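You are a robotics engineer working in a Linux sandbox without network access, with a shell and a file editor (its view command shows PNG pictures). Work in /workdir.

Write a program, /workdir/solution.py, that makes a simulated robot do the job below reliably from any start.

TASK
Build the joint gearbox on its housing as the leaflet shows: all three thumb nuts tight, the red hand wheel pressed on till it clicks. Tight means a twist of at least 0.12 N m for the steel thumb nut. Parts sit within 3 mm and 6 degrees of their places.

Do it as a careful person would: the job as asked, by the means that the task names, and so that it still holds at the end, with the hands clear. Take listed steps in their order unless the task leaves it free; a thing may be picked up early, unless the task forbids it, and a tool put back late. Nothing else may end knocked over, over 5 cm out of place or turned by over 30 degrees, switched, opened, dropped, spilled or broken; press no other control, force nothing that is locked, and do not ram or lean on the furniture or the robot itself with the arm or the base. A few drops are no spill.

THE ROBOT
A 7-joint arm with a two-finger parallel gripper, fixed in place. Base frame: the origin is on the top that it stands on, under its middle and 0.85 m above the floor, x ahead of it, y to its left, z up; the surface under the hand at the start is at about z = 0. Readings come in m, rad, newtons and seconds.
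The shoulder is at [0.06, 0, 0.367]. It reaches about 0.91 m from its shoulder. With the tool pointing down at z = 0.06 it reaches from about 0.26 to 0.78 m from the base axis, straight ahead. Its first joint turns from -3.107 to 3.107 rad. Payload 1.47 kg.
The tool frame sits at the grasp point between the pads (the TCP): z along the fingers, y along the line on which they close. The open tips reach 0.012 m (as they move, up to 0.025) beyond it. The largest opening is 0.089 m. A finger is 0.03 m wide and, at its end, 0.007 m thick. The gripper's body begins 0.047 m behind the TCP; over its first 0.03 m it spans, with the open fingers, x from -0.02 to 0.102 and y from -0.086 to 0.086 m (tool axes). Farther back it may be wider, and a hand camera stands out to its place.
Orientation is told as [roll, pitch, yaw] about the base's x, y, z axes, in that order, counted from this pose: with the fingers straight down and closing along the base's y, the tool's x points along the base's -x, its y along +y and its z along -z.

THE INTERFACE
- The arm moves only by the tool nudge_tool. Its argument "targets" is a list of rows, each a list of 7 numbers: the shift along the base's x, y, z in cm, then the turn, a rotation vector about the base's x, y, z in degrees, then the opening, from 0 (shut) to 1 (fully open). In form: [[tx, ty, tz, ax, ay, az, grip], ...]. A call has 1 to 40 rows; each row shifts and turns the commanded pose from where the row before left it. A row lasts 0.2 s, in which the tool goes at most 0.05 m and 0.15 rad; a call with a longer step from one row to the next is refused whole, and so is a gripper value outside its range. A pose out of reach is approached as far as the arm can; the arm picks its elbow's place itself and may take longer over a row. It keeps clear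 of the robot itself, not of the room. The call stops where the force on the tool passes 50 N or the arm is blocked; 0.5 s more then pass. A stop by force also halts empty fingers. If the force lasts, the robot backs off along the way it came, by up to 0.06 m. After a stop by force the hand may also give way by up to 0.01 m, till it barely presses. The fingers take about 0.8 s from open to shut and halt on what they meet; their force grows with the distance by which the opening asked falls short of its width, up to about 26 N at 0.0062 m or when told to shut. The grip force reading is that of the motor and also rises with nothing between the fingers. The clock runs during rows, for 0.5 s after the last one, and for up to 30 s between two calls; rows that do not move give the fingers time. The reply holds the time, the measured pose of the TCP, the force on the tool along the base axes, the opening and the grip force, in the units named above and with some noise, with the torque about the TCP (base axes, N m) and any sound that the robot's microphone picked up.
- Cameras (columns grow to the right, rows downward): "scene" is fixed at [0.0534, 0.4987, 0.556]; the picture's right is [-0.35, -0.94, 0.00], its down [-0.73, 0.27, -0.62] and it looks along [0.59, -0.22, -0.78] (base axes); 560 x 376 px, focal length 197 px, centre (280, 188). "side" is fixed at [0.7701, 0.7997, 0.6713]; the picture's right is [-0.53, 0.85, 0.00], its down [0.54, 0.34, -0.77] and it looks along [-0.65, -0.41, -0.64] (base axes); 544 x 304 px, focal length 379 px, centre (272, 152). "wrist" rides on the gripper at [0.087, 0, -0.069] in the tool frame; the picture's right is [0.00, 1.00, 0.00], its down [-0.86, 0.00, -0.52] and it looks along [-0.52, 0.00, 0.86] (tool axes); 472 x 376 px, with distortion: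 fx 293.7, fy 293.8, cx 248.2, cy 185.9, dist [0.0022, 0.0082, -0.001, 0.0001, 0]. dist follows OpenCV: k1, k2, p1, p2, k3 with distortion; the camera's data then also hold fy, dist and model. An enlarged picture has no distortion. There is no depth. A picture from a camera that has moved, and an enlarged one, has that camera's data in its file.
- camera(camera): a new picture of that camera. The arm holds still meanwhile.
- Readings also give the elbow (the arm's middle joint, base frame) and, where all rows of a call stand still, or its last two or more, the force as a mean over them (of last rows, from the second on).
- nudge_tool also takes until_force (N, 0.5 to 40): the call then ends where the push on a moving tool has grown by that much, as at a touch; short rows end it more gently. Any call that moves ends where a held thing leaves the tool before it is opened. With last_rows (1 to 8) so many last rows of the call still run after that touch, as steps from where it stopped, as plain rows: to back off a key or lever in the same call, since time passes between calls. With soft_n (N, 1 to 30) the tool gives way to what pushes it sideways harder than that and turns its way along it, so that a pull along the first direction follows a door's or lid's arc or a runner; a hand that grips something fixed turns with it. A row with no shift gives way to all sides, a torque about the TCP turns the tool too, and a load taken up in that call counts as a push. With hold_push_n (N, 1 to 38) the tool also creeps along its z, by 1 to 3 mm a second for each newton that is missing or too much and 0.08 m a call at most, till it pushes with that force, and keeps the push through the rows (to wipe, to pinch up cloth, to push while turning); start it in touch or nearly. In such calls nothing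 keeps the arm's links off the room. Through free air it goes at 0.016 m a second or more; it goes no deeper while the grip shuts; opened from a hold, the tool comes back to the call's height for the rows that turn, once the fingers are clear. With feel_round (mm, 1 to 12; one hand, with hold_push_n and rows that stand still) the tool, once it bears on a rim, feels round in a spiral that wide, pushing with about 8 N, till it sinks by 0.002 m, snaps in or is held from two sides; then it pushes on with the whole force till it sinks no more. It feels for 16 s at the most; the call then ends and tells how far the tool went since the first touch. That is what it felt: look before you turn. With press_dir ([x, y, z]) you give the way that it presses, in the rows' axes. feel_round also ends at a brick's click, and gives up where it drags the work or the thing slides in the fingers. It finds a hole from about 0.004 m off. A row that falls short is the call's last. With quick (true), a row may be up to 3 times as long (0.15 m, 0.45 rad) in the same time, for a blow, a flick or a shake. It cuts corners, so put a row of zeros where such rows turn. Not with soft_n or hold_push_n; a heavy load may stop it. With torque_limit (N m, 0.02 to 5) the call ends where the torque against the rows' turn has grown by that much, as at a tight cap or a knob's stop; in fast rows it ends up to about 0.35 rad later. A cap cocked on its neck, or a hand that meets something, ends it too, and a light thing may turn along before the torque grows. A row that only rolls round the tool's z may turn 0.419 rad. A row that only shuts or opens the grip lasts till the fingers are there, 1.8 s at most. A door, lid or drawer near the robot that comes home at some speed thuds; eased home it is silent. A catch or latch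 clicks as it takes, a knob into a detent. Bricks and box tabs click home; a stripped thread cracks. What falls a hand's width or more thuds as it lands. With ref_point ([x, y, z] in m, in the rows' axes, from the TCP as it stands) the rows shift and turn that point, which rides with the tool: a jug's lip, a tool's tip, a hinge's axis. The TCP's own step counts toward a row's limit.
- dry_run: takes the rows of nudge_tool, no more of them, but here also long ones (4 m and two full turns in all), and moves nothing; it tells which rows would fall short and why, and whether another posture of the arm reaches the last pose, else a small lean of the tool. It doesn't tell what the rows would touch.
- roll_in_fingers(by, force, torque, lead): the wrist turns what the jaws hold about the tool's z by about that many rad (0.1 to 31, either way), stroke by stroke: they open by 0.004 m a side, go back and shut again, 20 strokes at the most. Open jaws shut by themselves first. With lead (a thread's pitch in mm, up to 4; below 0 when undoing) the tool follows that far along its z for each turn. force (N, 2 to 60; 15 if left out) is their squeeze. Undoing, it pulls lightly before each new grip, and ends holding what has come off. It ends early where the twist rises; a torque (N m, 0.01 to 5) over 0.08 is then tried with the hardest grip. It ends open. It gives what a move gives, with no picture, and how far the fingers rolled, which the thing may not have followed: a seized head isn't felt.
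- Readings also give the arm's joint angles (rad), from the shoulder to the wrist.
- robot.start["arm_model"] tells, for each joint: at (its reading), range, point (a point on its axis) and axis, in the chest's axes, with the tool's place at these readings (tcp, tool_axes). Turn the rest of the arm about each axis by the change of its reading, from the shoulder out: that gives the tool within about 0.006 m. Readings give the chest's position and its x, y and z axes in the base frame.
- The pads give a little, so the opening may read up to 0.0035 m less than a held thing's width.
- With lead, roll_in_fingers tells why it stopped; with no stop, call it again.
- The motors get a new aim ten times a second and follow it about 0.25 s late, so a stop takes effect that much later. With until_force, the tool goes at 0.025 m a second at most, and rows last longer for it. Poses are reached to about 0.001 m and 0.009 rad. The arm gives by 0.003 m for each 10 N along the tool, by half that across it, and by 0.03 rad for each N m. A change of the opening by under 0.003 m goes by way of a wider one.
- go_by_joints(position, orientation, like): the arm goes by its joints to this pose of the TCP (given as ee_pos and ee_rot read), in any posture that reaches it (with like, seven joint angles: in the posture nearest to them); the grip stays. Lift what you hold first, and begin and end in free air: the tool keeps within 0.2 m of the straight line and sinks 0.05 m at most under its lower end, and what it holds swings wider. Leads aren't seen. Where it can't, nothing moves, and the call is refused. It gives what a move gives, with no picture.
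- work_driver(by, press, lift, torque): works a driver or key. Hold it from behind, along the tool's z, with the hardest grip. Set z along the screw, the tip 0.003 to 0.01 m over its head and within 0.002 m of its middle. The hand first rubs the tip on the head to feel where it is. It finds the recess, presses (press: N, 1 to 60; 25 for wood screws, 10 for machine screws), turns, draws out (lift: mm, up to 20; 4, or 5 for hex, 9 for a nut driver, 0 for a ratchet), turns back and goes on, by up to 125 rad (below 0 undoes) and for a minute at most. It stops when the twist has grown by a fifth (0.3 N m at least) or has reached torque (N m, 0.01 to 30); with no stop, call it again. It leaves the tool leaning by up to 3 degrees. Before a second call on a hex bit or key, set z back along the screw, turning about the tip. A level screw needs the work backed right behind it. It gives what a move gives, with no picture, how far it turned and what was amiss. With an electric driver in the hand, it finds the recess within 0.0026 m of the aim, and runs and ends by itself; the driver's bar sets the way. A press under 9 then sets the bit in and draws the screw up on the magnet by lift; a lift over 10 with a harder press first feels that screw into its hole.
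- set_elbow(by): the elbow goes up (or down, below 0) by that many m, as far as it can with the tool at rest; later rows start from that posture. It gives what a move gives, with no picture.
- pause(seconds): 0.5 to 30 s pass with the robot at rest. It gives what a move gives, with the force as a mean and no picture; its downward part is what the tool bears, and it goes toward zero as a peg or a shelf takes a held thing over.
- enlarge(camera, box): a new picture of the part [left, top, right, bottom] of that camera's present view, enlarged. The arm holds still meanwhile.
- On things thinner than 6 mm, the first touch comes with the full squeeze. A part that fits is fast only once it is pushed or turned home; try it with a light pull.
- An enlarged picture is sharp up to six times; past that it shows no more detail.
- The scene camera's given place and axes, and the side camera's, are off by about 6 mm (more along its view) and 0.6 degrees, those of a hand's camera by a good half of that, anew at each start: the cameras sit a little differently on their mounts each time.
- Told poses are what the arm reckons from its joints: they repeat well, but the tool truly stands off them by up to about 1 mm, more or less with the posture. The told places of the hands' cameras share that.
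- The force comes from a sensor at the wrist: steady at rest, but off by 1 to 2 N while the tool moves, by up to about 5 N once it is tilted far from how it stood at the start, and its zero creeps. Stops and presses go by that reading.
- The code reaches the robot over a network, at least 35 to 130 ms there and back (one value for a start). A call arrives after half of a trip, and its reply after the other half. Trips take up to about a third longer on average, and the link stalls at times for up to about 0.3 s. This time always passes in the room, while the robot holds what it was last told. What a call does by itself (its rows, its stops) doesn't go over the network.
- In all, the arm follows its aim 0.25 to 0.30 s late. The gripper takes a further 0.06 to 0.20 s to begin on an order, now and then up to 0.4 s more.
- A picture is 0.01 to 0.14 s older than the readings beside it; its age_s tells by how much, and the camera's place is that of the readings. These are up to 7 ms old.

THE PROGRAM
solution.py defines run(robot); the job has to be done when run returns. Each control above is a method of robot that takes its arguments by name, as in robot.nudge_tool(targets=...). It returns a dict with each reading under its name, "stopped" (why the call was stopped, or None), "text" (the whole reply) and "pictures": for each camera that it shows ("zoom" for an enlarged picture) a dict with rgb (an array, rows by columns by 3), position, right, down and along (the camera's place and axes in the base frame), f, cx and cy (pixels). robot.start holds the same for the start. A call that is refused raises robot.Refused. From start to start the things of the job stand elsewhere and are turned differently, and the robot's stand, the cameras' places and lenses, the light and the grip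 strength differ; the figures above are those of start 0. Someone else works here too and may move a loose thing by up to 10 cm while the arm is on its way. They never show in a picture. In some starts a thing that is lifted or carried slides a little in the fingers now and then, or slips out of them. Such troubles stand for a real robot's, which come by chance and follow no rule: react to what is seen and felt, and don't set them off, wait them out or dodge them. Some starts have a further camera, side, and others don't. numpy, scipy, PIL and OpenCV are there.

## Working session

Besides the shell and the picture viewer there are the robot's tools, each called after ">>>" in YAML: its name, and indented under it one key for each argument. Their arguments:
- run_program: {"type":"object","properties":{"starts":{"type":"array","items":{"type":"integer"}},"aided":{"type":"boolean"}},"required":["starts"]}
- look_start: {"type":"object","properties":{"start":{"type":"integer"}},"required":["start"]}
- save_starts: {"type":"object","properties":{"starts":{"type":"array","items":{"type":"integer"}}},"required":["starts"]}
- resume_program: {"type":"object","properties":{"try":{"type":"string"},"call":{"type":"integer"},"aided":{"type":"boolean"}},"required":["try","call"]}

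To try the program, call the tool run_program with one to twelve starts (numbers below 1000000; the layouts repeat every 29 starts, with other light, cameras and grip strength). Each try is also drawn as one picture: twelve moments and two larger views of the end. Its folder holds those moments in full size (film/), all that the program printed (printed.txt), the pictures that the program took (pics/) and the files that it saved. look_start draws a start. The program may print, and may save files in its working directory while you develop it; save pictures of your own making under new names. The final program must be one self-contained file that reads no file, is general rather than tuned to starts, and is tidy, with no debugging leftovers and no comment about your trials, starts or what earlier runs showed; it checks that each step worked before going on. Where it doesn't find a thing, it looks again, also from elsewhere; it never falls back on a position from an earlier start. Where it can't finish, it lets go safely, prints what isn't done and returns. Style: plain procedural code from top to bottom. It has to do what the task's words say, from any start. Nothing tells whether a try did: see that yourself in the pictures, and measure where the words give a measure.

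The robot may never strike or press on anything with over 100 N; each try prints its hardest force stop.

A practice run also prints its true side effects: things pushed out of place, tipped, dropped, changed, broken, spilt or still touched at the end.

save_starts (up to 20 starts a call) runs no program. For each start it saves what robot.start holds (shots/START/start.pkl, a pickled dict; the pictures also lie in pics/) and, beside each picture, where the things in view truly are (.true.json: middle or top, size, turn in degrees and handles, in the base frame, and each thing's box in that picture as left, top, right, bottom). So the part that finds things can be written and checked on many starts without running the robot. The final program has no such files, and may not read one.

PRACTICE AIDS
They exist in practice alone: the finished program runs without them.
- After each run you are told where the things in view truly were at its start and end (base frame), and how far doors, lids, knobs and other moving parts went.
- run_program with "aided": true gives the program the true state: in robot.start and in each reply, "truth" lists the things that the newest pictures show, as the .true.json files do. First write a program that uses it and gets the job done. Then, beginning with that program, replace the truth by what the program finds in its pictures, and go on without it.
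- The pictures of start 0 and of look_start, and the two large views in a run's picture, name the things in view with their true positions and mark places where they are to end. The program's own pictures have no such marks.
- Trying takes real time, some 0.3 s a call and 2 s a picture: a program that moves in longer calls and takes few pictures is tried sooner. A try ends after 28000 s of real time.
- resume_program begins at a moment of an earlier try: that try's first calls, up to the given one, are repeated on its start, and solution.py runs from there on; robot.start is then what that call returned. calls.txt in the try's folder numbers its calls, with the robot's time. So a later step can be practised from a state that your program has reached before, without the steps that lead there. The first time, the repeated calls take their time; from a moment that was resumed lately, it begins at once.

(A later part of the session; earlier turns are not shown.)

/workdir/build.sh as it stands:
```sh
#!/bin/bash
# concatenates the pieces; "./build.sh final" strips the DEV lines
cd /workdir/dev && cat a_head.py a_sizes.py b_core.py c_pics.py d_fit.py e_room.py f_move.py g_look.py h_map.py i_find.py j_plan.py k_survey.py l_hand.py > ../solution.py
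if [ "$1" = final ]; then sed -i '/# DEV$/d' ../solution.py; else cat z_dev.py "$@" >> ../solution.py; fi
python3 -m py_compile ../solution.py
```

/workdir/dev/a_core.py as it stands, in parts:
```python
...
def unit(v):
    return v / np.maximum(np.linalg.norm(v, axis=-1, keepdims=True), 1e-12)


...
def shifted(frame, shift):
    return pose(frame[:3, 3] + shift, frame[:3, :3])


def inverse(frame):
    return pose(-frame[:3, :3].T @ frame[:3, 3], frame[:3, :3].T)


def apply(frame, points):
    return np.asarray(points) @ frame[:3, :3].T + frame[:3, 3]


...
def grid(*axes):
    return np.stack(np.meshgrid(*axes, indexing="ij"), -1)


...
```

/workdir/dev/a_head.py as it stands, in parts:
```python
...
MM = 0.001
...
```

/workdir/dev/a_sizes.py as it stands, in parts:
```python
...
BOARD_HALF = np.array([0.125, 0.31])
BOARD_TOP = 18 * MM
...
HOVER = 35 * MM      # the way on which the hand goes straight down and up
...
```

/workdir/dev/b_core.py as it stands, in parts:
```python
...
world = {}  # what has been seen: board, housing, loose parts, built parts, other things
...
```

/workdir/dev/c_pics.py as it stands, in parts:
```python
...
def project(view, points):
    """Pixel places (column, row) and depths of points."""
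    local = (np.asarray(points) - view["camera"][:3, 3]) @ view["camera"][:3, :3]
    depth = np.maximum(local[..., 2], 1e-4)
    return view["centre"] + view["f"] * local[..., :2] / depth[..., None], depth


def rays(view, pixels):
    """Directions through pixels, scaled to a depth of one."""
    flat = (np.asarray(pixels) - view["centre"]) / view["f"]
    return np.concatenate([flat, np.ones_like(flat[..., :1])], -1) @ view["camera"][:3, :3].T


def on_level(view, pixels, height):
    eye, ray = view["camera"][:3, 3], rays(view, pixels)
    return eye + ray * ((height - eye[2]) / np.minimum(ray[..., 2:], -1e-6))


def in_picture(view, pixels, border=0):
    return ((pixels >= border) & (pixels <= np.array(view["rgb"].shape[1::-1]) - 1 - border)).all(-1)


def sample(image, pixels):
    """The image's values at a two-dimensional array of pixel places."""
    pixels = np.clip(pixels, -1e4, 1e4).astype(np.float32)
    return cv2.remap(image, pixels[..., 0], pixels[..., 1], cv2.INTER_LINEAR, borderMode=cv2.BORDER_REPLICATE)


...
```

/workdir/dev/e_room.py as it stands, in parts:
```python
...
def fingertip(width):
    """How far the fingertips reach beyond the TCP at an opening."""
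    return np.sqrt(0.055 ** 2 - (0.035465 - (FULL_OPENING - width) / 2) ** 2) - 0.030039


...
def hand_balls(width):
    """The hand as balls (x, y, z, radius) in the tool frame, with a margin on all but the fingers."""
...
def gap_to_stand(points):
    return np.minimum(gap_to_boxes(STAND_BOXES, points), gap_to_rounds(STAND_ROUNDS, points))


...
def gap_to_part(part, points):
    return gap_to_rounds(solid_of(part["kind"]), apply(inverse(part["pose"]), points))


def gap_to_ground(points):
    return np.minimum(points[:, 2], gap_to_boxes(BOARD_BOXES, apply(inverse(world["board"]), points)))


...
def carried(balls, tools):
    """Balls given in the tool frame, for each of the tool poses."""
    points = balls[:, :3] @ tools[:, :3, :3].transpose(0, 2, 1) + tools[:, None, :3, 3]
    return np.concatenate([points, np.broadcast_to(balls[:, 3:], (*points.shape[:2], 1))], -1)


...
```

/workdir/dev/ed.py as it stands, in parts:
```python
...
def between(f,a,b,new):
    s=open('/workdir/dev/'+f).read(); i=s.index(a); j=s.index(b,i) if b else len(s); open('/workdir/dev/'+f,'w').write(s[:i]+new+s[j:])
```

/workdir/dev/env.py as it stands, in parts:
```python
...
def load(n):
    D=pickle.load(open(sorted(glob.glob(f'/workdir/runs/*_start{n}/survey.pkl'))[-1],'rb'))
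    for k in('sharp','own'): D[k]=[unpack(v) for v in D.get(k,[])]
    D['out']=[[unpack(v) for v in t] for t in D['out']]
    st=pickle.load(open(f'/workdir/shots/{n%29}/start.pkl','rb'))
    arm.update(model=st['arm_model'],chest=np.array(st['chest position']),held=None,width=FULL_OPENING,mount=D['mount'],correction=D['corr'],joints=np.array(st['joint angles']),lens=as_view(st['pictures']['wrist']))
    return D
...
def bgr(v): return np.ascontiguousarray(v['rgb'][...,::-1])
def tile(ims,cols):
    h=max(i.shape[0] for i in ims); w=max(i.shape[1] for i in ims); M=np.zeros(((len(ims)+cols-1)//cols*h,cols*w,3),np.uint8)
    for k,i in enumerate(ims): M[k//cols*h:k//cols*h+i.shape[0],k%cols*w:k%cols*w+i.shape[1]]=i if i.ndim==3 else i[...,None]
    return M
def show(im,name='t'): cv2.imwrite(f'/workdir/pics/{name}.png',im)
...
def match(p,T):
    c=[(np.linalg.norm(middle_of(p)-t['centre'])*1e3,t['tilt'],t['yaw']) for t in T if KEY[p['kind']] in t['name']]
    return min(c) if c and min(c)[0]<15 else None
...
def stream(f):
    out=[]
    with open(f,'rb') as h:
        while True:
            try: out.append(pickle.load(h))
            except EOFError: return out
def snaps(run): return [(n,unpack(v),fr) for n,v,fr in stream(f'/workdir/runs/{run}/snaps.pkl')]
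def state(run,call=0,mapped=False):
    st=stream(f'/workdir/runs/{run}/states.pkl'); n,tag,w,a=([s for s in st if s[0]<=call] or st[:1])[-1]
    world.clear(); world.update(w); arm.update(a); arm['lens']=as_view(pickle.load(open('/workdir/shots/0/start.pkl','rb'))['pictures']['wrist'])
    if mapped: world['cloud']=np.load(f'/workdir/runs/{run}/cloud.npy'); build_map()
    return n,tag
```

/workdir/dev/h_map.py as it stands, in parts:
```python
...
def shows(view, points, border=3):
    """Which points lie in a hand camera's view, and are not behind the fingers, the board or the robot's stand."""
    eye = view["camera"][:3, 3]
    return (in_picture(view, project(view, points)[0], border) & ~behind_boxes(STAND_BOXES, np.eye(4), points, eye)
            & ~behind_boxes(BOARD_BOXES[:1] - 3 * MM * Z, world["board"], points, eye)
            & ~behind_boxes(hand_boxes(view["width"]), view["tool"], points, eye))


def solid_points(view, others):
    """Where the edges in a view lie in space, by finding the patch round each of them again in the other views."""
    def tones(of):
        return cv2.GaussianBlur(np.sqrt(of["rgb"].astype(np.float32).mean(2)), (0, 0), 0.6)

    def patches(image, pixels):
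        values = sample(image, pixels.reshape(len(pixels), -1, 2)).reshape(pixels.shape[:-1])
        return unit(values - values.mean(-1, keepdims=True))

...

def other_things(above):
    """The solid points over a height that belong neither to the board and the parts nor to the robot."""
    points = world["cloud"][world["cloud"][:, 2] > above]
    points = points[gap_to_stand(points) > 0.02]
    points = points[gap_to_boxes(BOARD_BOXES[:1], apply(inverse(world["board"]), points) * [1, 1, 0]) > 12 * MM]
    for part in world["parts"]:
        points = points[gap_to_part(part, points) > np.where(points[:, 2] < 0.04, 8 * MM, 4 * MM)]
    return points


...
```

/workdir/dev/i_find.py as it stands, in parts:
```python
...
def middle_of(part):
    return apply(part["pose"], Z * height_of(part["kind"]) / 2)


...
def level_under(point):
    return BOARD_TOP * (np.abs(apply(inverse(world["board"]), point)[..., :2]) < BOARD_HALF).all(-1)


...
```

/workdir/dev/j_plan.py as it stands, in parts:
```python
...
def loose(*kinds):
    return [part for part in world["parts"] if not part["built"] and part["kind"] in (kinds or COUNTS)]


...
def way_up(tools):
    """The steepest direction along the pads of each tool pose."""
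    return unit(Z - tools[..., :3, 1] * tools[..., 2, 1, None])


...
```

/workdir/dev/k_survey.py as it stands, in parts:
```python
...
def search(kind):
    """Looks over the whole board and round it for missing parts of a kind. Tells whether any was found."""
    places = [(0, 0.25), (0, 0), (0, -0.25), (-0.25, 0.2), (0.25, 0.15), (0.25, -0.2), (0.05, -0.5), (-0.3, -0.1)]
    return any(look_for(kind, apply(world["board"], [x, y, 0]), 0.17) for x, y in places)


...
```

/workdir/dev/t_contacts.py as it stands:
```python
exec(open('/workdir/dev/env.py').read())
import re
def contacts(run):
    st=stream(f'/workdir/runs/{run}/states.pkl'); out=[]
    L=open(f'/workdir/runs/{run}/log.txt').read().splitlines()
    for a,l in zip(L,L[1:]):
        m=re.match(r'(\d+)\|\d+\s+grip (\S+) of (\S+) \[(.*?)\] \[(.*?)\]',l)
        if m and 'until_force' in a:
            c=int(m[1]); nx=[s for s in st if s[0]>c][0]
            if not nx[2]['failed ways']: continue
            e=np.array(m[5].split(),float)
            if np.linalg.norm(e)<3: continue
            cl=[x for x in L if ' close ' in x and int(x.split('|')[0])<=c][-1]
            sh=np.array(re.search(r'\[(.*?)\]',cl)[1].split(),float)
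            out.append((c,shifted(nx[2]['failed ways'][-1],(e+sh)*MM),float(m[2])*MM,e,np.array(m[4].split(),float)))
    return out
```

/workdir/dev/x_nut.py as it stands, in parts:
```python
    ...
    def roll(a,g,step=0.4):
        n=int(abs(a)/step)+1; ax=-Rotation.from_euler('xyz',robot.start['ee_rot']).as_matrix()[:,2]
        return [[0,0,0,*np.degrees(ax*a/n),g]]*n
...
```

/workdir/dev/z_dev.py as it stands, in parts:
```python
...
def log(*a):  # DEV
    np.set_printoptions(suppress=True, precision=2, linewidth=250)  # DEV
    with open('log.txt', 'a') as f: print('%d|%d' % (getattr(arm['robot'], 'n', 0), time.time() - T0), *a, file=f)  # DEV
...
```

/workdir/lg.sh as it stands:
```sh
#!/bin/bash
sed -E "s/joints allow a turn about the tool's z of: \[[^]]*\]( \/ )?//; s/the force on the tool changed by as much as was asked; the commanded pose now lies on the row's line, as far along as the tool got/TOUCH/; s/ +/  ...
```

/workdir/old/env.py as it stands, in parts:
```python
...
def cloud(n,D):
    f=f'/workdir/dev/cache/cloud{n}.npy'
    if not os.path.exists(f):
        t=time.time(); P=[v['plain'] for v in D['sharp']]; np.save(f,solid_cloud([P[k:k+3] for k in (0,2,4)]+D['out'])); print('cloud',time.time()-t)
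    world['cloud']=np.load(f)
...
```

```bash
cd /workdir; cat dev/ed.py; cat > /tmp/e.py <<'E'
exec(open('/workdir/dev/ed.py').read())
between('h_map','def solid_points','def other_things','''def tones_of(view):
    return cv2.GaussianBlur(np.sqrt(view["rgb"].astype(np.float32).mean(2)), (0, 0), 0.6)


def edges_beside_board(view):
    """Every other pixel on a view's edges, where it shows neither the hand nor the board."""
    pixels = np.argwhere(cv2.Canny((16 * tones_of(view)).astype(np.uint8), 25, 50, L2gradient=True))[::2, ::-1]
    pixels = pixels[shows(view, view["camera"][:3, 3] + 0.25 * rays(view, pixels), 5)]
    return pixels[level_under(on_level(view, pixels, 0.03)) == 0]


def solid_points(view, views, pixels, depths):
    """Where pixels of a view lie in space, by finding the patch round each of them again in two more of the views."""
    def patches(image, places):
        values = sample(image, places.reshape(len(places), -1, 2)).reshape(places.shape[:-1])
        return unit(values - values.mean(-1, keepdims=True))

    if not len(pixels) or len(views) < 3:
        return np.zeros((0, 3))
    offsets = grid(np.arange(-2, 3), np.arange(-2, 3)).reshape(-1, 2) * 1.7
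    wanted = patches(tones_of(view), pixels[:, None] + offsets)
    points = view["camera"][:3, 3] + rays(view, pixels)[:, None] * depths[..., None]
    likeness = np.zeros((len(views) - 1, *points.shape[:2]))
    for other, found in zip([other for other in views if other is not view], likeness):
        image, places = tones_of(other), project(other, points)[0].astype(np.float32)
        turned = (offsets @ (view["camera"][:3, :2].T @ other["camera"][:3, :2])).astype(np.float32)
        inside = in_picture(other, places, 4)
        for first in range(0, inside.any(1).sum(), 200):
            rows = np.flatnonzero(inside.any(1))[first:first + 200]
            found[rows] = np.einsum("pdk,pk->pd", patches(image, places[rows, :, None] + turned), wanted[rows])
        found *= inside
    likeness = np.sort(likeness, 0)[-2]
    best = likeness.argmax(1)
    rival = np.where(np.abs(np.arange(depths.shape[-1]) - best[:, None]) > 3, likeness, 0).max(1)
    sure = (likeness.max(1) > 0.85) & (1 - likeness.max(1) < 0.5 * (1 - rival))
    return points[sure, best[sure]]


def agreed(clouds, tolerance):
    """The points on which three of the clouds agree."""
    points = np.vstack([np.zeros((0, 3)), *clouds])
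    votes = sum((cKDTree(cloud).query(points)[0] < tolerance for cloud in clouds), np.zeros(len(points)))
    return points[votes >= 3]


def crowded(points, radius, count):
    return points[cKDTree(points).query_ball_point(points, radius, return_length=True) >= count]


def rough_cloud(triples):
    """Solid points of everything that threes of plain views show."""
    clouds = [solid_points(view, views, edges_beside_board(view), 1 / np.arange(1.4, 6, 0.024))
              for views in triples for view in views]
    return crowded(agreed(clouds, 4 * MM), 15 * MM, 15)


def fine_cloud(views, parts):
    """Solid points round some parts, from sharp views, which also show low and thin things."""
    middles, clouds = cKDTree(np.reshape([middle_of(part)[:2] for part in parts], (-1, 2))), []
    for view in views:
        pixels = edges_beside_board(view)
        pixels = pixels[middles.query(on_level(view, pixels, 0.03)[:, :2])[0] < 0.055]
        depths = (np.arange(-4, 90) * MM - view["camera"][2, 3]) / rays(view, pixels)[:, 2:]
        clouds.append(solid_points(view, views, pixels, depths))
    return crowded(agreed(clouds, 2 * MM), 4 * MM, 5)


''')
E
python3 /tmp/e.py; grep -n "solid_cloud" dev/*.py; sed -i 's/solid_cloud/rough_cloud/g' dev/*.py; ./build.sh; cat > /tmp/b.py <<'E'
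exec(open('/workdir/dev/env.py').read())
ims=[]
for n in map(int,sys.argv[1:]):
    D=load(n); state(f'011_start{n}',0); B=world['board']; t=time.time()
    P=fine_cloud(D['sharp'],loose()); print(n,len(P),time.time()-t); np.save(f'/tmp/fine{n}.npy',P)
    P=P[(P[:,2]>0.005)&(gap_to_ground(P)>0.004)]
    for p in world['parts']: P=P[gap_to_part(p,P)>0.004]
    g=grid(np.arange(-.24,.24,.001),np.arange(.42,-.2,-.001),[0.005])[:,:,0].transpose(1,0,2); G=apply(B,g)
    im=np.zeros((*g.shape[:2],3),np.uint8); bd=np.full(g.shape[:2],9.)
    for v in D['sharp']:
        d=np.linalg.norm(G-v['camera'][:3,3],axis=-1)+9*~shows(v,G.reshape(-1,3)+Z*.014).reshape(g.shape[:2]); m=d<bd; im[m]=sample(bgr(v),project(v,G)[0])[m]; bd=np.minimum(bd,d)
    for p in apply(inverse(B),P)*1e3: cv2.circle(im,(int(p[0]+240),int(420-p[1])),1,(0,255,0) if p[2]<12 else (255,0,0) if p[2]<30 else (255,0,255),-1)
    ims.append(im)
show(tile(ims,3))
E
OMP_NUM_THREADS=4 python3 /tmp/b.py 40 46 51 49 57 54
```

```text
def sub(f,a,b,n=1):
    s=open('/workdir/dev/'+f).read(); assert a in s,(f,a); open('/workdir/dev/'+f,'w').write(s.replace(a,b) if n==0 else s.replace(a,b,n))
def between(f,a,b,new):
    s=open('/workdir/dev/'+f).read(); i=s.index(a); j=s.index(b,i) if b else len(s); open('/workdir/dev/'+f,'w').write(s[:i]+new+s[j:])
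dev/env.py:42:        t=time.time(); P=[v['plain'] for v in D['sharp']]; np.save(f,solid_cloud([P[k:k+3] for k in (0,2,4)]+D['out'])); print('cloud',time.time()-t)
dev/h_map.py:44:def solid_cloud(triples):
dev/k_survey.py:56:    world["cloud"] = solid_cloud(triples)
dev/t_fake.py:8:    S.fit=lambda e,fr,*a,**k:(f0(e,fr,*a,**k) and fr,0.9); sv=S.survey; S.solid_cloud=lambda t:np.load(f'/workdir/dev/cache/cloud{n}.npy'); S.spot_parts=lambda *a:0Traceback (most recent call last):
  File "/tmp/e.py", line 2, in <module>
    between('h_map','def solid_points','def other_things','''def tones_of(view):
    ~~~~~~~^^^^^^^^^^^^^^^^^^^^^^^^^^^^^^^^^^^^^^^^^^^^^^^^^^^^^^^^^^^^^^^^^^^^^
        return cv2.GaussianBlur(np.sqrt(view["rgb"].astype(np.float32).mean(2)), (0, 0), 0.6)
        ^^^^^^^^^^^^^^^^^^^^^^^^^^^^^^^^^^^^^^^^^^^^^^^^^^^^^^^^^^^^^^^^^^^^^^^^^^^^^^^^^^^^^
    ...<64 lines>...
    
    
    ''')
    ^^^^
  File "<string>", line 4, in between
FileNotFoundError: [Errno 2] No such file or directory: '/workdir/dev/h_map'
Traceback (most recent call last):
  File "/tmp/b.py", line 5, in <module>
    P=fine_cloud(D['sharp'],loose()); print(n,len(P),time.time()-t); np.save(f'/tmp/fine{n}.npy',P)
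      ^^^^^^^^^^
NameError: name 'fine_cloud' is not defined
```

View /workdir/pics/t.png

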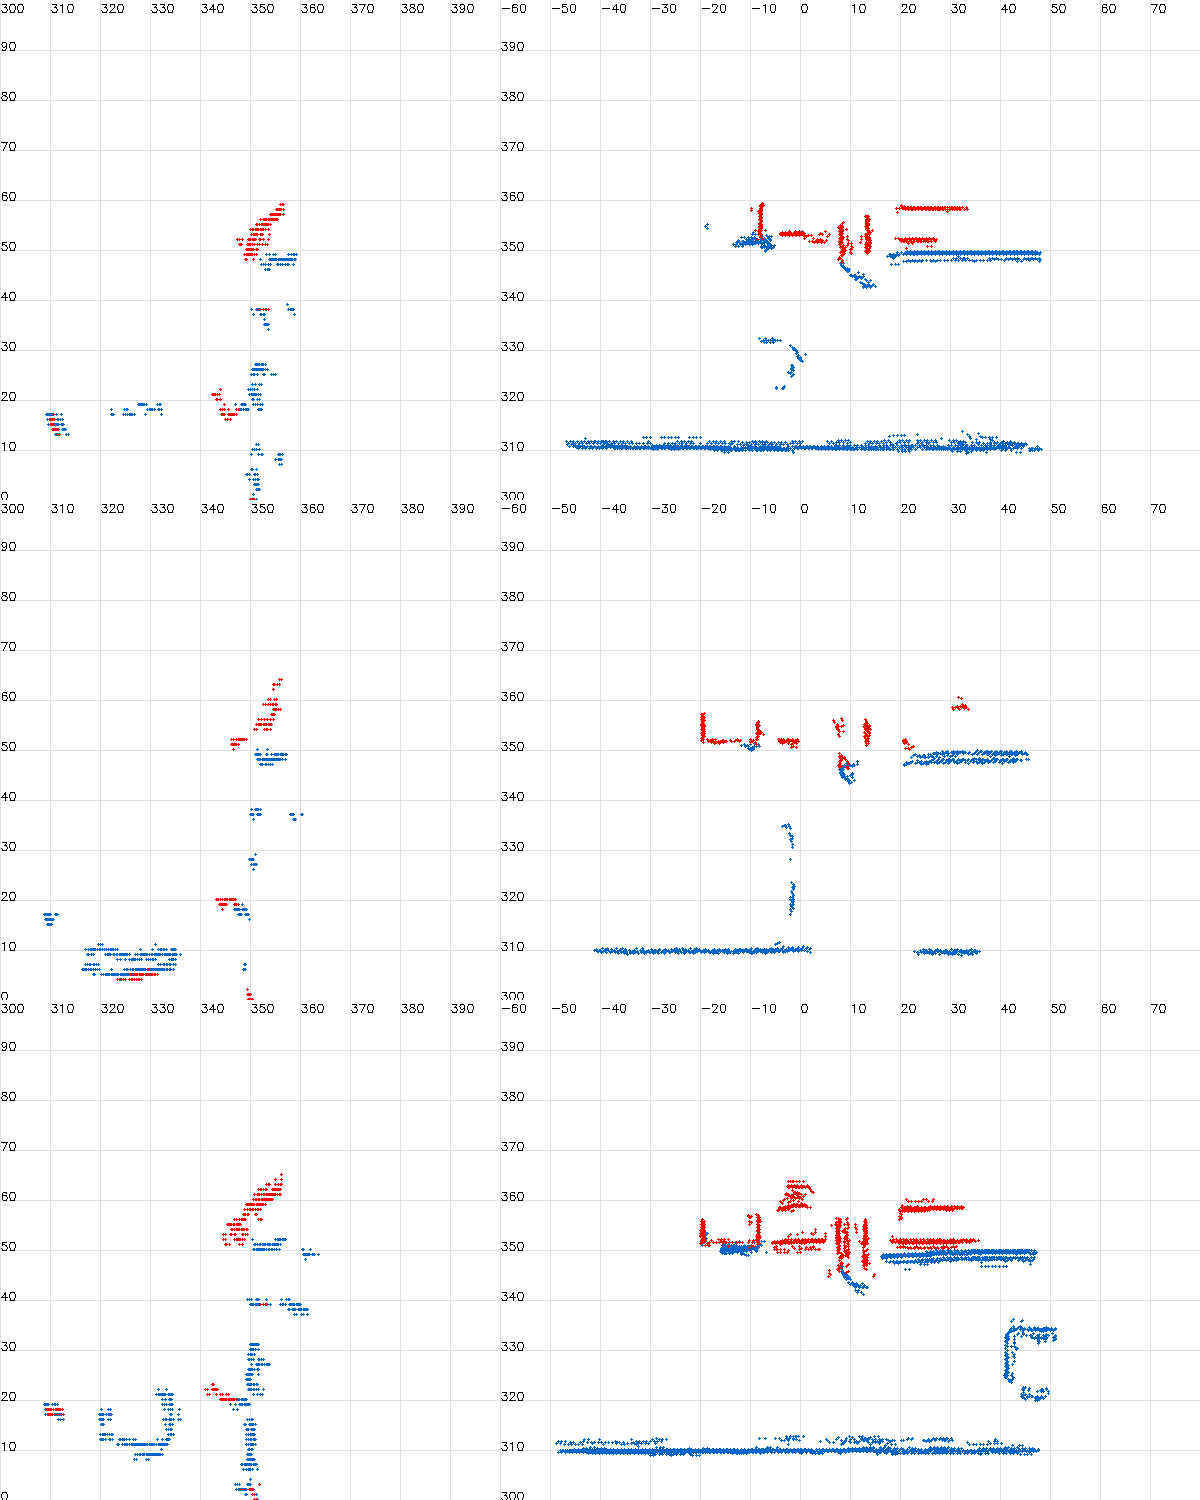

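```bash
cd /workdir && sed -i "s#'/workdir/dev/'+f#'/workdir/dev/'+f.removesuffix('.py')+'.py'#g" dev/ed.py && python3 /tmp/e.py && ./build.sh && OMP_NUM_THREADS=4 python3 /tmp/b.py 40 46 51 49 57 54
```

```text
40 5051 5.816847562789917
46 7640 6.2353270053863525
51 4858 5.3944783210754395
49 4268 4.142444849014282
57 3503 6.515007734298706
54 4513 5.194803237915039
```

View /workdir/pics/t.png

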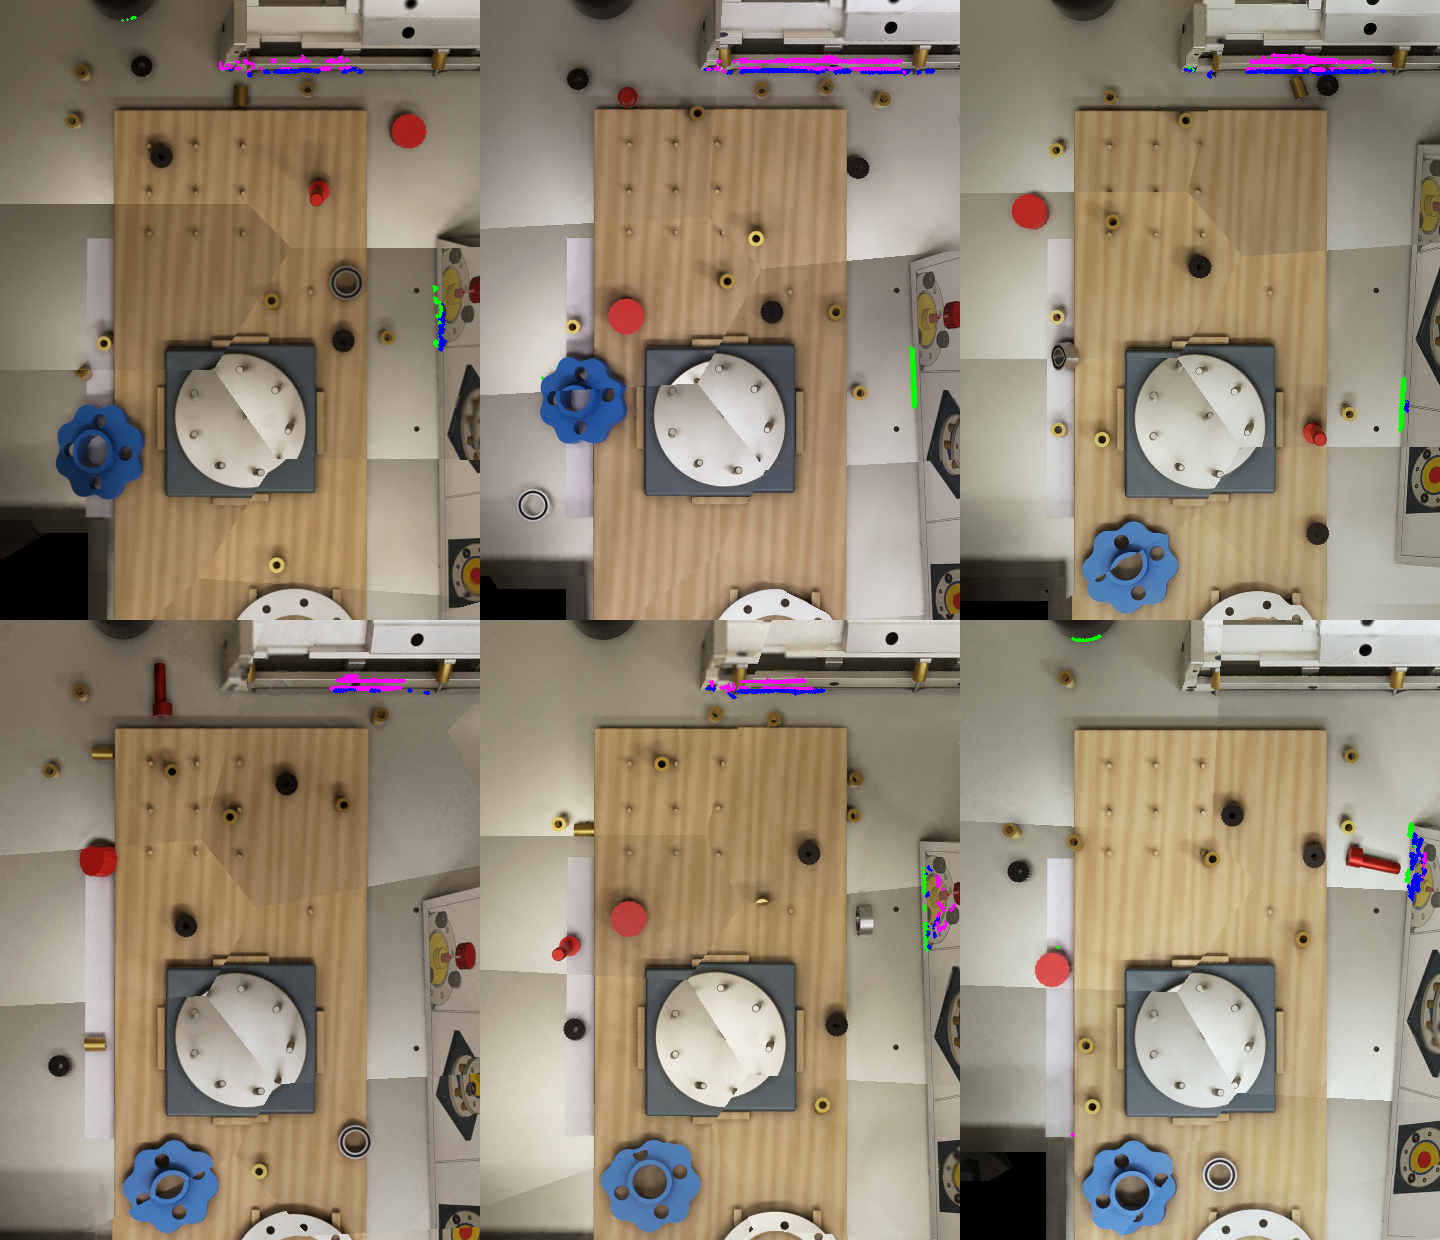

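```bash
cd /workdir; cat > /tmp/e.py <<'E'
exec(open('/workdir/dev/ed.py').read())
between('e_room','    side += [(x, half + out, tip - up, 0) for up in','    side += [(x, half + out, tip - up, 10)','''    side += [(x, half + share * (7 + 0.48 * up), tip - up, 0) for up in (3, 6, 9, 12, 15, 18, 22, 27, 33)
             for x in range(-16, 17, 4 if up in (9, 22) else 8) for share in ((0, 0.35, 0.7, 1) if abs(x) == 16 else (0, 1))]
''')
E
python3 /tmp/e.py; ./build.sh; cat > /tmp/a.py <<'E'
exec(open('/workdir/dev/t_contacts.py').read())
for n,cs in ((40,(200,377)),(46,(555,)),(51,(276,))):
    run=f'011_start{n}'
    for c,t,w,e,F in contacts(run):
        if c not in cs: continue
        state(run,c); B=inverse(world['board']); H=hand_balls(w); b=carried(H,t[None])[0]
        G={'ground':gap_to_ground(b[:,:3]),'stand':gap_to_stand(b[:,:3]),**{p['kind']+str(i):gap_to_part(p,b[:,:3]) for i,p in enumerate(world['parts']+world['fixed'])}}
        for k,g in G.items():
            g=g-b[:,3]
            if g.min()<0.02: print(n,c,k,'%.1f'%(g.min()*1e3),(H[g.argmin()]*1e3).round(),(b[g.argmin(),:3]*1e3).round())
E
OMP_NUM_THREADS=1 python3 /tmp/a.py; ./lg.sh runs/011_start40/log.txt | awk -F'|' '$1>=190 && $1<=260' | cut -c1-170;  ./lg.sh runs/011_start46/log.txt | awk -F'|' '$1>=548 && $1<=595' | cut -c1-170
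```

```text
40 200 stand 1.2 [  0. -50. -48.  19.] [ 70. 235. 109.]
40 200 disc0 16.9 [  0. -24.  23.   0.] [104. 257.  45.]
40 377 ground 0.7 [-16. -20.  19.   0.] [390. 376.  16.]
40 377 roller5 2.9 [  0. -10.  25.   0.] [400. 392.  10.]
40 377 nut13 6.1 [ -4. -28.   3.   0.] [383. 388.  32.]
46 555 ground 3.1 [-16. -27.  13.   0.] [142. 673.  20.]
46 555 nut15 2.8 [ 0. 14. 25.  0.] [126. 715.   8.]
51 276 ground 1.1 [ 16. -22.  16.   0.] [391. 385.  19.]
51 276 roller10 2.8 [-4. 10. 25.  0.] [423. 365.  10.]
192|732 sight 0.73 [-0.09 -0.2 0.09] z 37.8 yaw -0.03 s [-0.08 -0.1 ] 0.8
193|734 seat bearing 0.79 [-0.06 -0.12 0.1 ] [-0.33 -0.12 0.01] misfit 0.0
193|734 DISC [-140.09 -31.66 23.6 ] tilt 18 lean 0 slant 18 cost 1.5
198|741 close disc 0.81 0.87 [-0.32 0.58 0.01] [ 0.31 -0.17 0.09]
200|743 send {until_force: 8} err [-2.34 -3.43 24.66] F [ 0. 0.2 -0.3] w 48.0 out of reach, approached as far as the arm can: row 2 (row 2: the arm would meet the robots 
200|743 grip 48.0 of 41.0 [ 0. 0.2 -0.3] [-2.34 -3.43 24.66]
230|785 LOOKED for disc [0.12 0.28 0. ] 0.13 4 [(0.83, array([124., 278., 24.]), 18)]
230|786 DISC [-140.38 -31.64 23.55] tilt 18 lean 0 slant 18 cost 1.6
234|801 close disc 0.89 0.85 [ 0.73 0.65 -0.01] [ 0.2 0.25 -0.05]
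237|810 grip 40.6 of 41.0 [-0.13 0.46 0.17] [-0.32 0.32 0.32]
242|825 hold disc 0.81 [ 0.01 -0.5 -0.01] [ 0.01 -0.01 0.06] w 40.6
243|826 sight 0.72 [ 0.46 -0.25 0.37] z 38.2 yaw -0.06 s [-0.08 -0.1 ] 0.8 b [2.84 0.06] 0.0
245|839 over -0.5 [-0.06 0.52] [-1.4 -1.2 5.7]
246|840 sight 0.78 [-0.06 -0.23 -0.21] z 38.0 yaw -0.10 s [-0.67 -0.21] 0.8 b [2.84 0.06] 0.0
246|840 true up 0.90 [-0.33 0.6 ] [-0.08] [-1.4 -1.2 5.7]
248|847 sight 0.76 [ 0.07 -0.01 0.03] z 38.0 yaw -0.13 s [-0.76 0.07] 0.8 b [2.67 0.6 ] 0.0
248|847 true up 0.58 [-0.34 -0.28] [-0.09] [0.1 1.3 3.1]
250|853 sight 0.76 [0.05 0.07 0.2 ] z 38.2 yaw -0.17 s [-0.98 0.19] 0.8 b [ 2.66 -0.28] 0.0
250|853 true up 0.45 [ 0.23 -0.08] [-0.01] [0.4 0.8 2.4]
253|860 sight 0.68 [-0.36 -0.1 0.06] z 38.3 yaw 0.03 s [ 0.25 -0.43] 0.8 b [ 3.23 -0.08] 0.0
254|861 seat disc 0.91 [-0.36 0.02 -0.25] [-0.06 0.4 -0.01] misfit 0.2
254|862 ROLLER [ 34.15 114.95 28. ] tilt 0 lean 0 slant 0 cost 0.7
258|867 close roller 0.95 0.94 [ 0.68 0.65 -0. ] [0. 0. 0.]
549|1610 LOOKED for nut [0.4 0.61 0. ] 0.13 4 [(0.82, array([408., 636., 11.]), 82)]
549|1610 NUT [-141.28 340.02 7. ] tilt 0 lean 0 slant 0 cost 0.2
553|1616 close nut 0.87 0.87 [-0.4 -1.16 0. ] [-0. 0. -0.]
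555|1619 send {until_force: 8} err [0.2 0.35 5.07] F [-0.4 -0.3 -0.6] w 28.8 stopped in row 8: TOUCH
555|1619 grip 28.8 of 21.6 [-0.4 -0.3 -0.6] [0.2 0.35 5.07]
556|1620 send {} err [0.5 0.15 2.7 ] F [-0.44 -0.08 0.05] w 28.8 
557|1621 send {} err [ 0.4 -0.15 2.17] F [-0.7 -0.3 0.3] w 28.8 
585|1643 LOOKED for nut [0.13 0.7 0. ] 0.13 4 [(0.78, array([126., 701., 7.]), 0)]
585|1643 NUT [-141.57 339.67 7. ] tilt 0 lean 0 slant 0 cost 0.3
589|1649 close nut 0.87 0.87 [-0.96 -0.99 -0. ] [ 0. -0. 0.]
592|1654 grip 21.6 of 21.6 [-0.48 -0.12 0.26] [-0.16 0.04 -0.03]
```

```bash
cd /workdir && cat > /tmp/a.py <<'E'
exec(open('/workdir/dev/t_contacts.py').read())
for n in (29,33,37,40,43,46,48,49,51,54,57):
    run=f'011_start{n}'; L=open(f'/workdir/runs/{run}/log.txt').read().splitlines()
    S_={int(x[0][1:5]):x[1] for x in stream(f'/workdir/runs/{run}/snaps.pkl') if 'close' in x[0]}
    state(run,0); B=world['board']
    c4=np.column_stack([np.array([(1, 1), (-1, 1), (-1, -1), (1, -1)]) * BOARD_HALF, [BOARD_TOP] * 4]); E=apply(B,np.vstack([np.linspace(a,b,700) for a,b in zip(c4,np.roll(c4,1,0))]))
    for l in L:
        if ' close ' in l: c=int(l.split('|')[0]); sh=np.array(re.search(r'\[(.*?)\]',l)[1].split(),float)
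        m=re.match(r'(\d+)\|\d+\s+grip (\S+) of (\S+) \[(.*?)\] \[(.*?)\]',l)
        if m:
            v=S_[c]; e=np.array(m[5].split(),float); t=shifted(v['tool'],-HOVER*way_up(v['tool'])+(sh+e)*MM); w=v['width']
            P=apply(inverse(t),E)*1e3; up=fingertip(w)*1e3-P[:,2]; out=np.abs(P[:,1])-w*500
            k=(np.abs(P[:,0])<15)&(up>0)&(out<9+1.0*up)&(up<40)
            if k.any(): j=np.flatnonzero(k)[(out-0.5*up)[k].argmin()]; print(n,m[1],'ok' if np.linalg.norm(e)<3 else 'STOP','x %.0f up %.1f out %.1f'%(P[j,0],up[j],out[j]),e,m[4])
E
OMP_NUM_THREADS=1 python3 /tmp/a.py
```

```text
33 649 ok x 15 up 14.3 out 21.6 [-0.2  -0.31 -0.06] -0.03  0.53  0.11
33 816 ok x -15 up 14.2 out 21.8 [0.15 0.25 0.77] -0.27  0.56  1.27
37 374 ok x -15 up 11.1 out 10.8 [-0.    0.4   0.49] -0.37 -0.03  0.42
37 393 ok x 15 up 15.8 out 17.5 [ 0.14 -0.25  0.02] -0.39 -0.09  0.14
40 377 STOP x -15 up 8.0 out 10.4 [0.43 0.05 6.27] -0.1  0.4  0. 
43 544 ok x -6 up 12.6 out 16.3 [-0.08 -0.19  0.15] -0.39  0.02  0.33
46 592 ok x -8 up 15.4 out 18.6 [-0.16  0.04 -0.03] -0.48 -0.12  0.26
46 641 ok x -15 up 11.7 out 20.3 [0.17 0.12 0.41] -0.43 -0.13  0.63
48 851 ok x 15 up 17.7 out 16.0 [0.18 0.44 0.03]  0.69  0.05 -0.09
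51 276 STOP x 15 up 7.5 out 10.6 [0.45 0.71 6.07] 0.  0.  0.7
51 824 ok x 15 up 16.1 out 22.3 [ 0.33  0.11 -0.25]  0.18 -0.44  0.54
```

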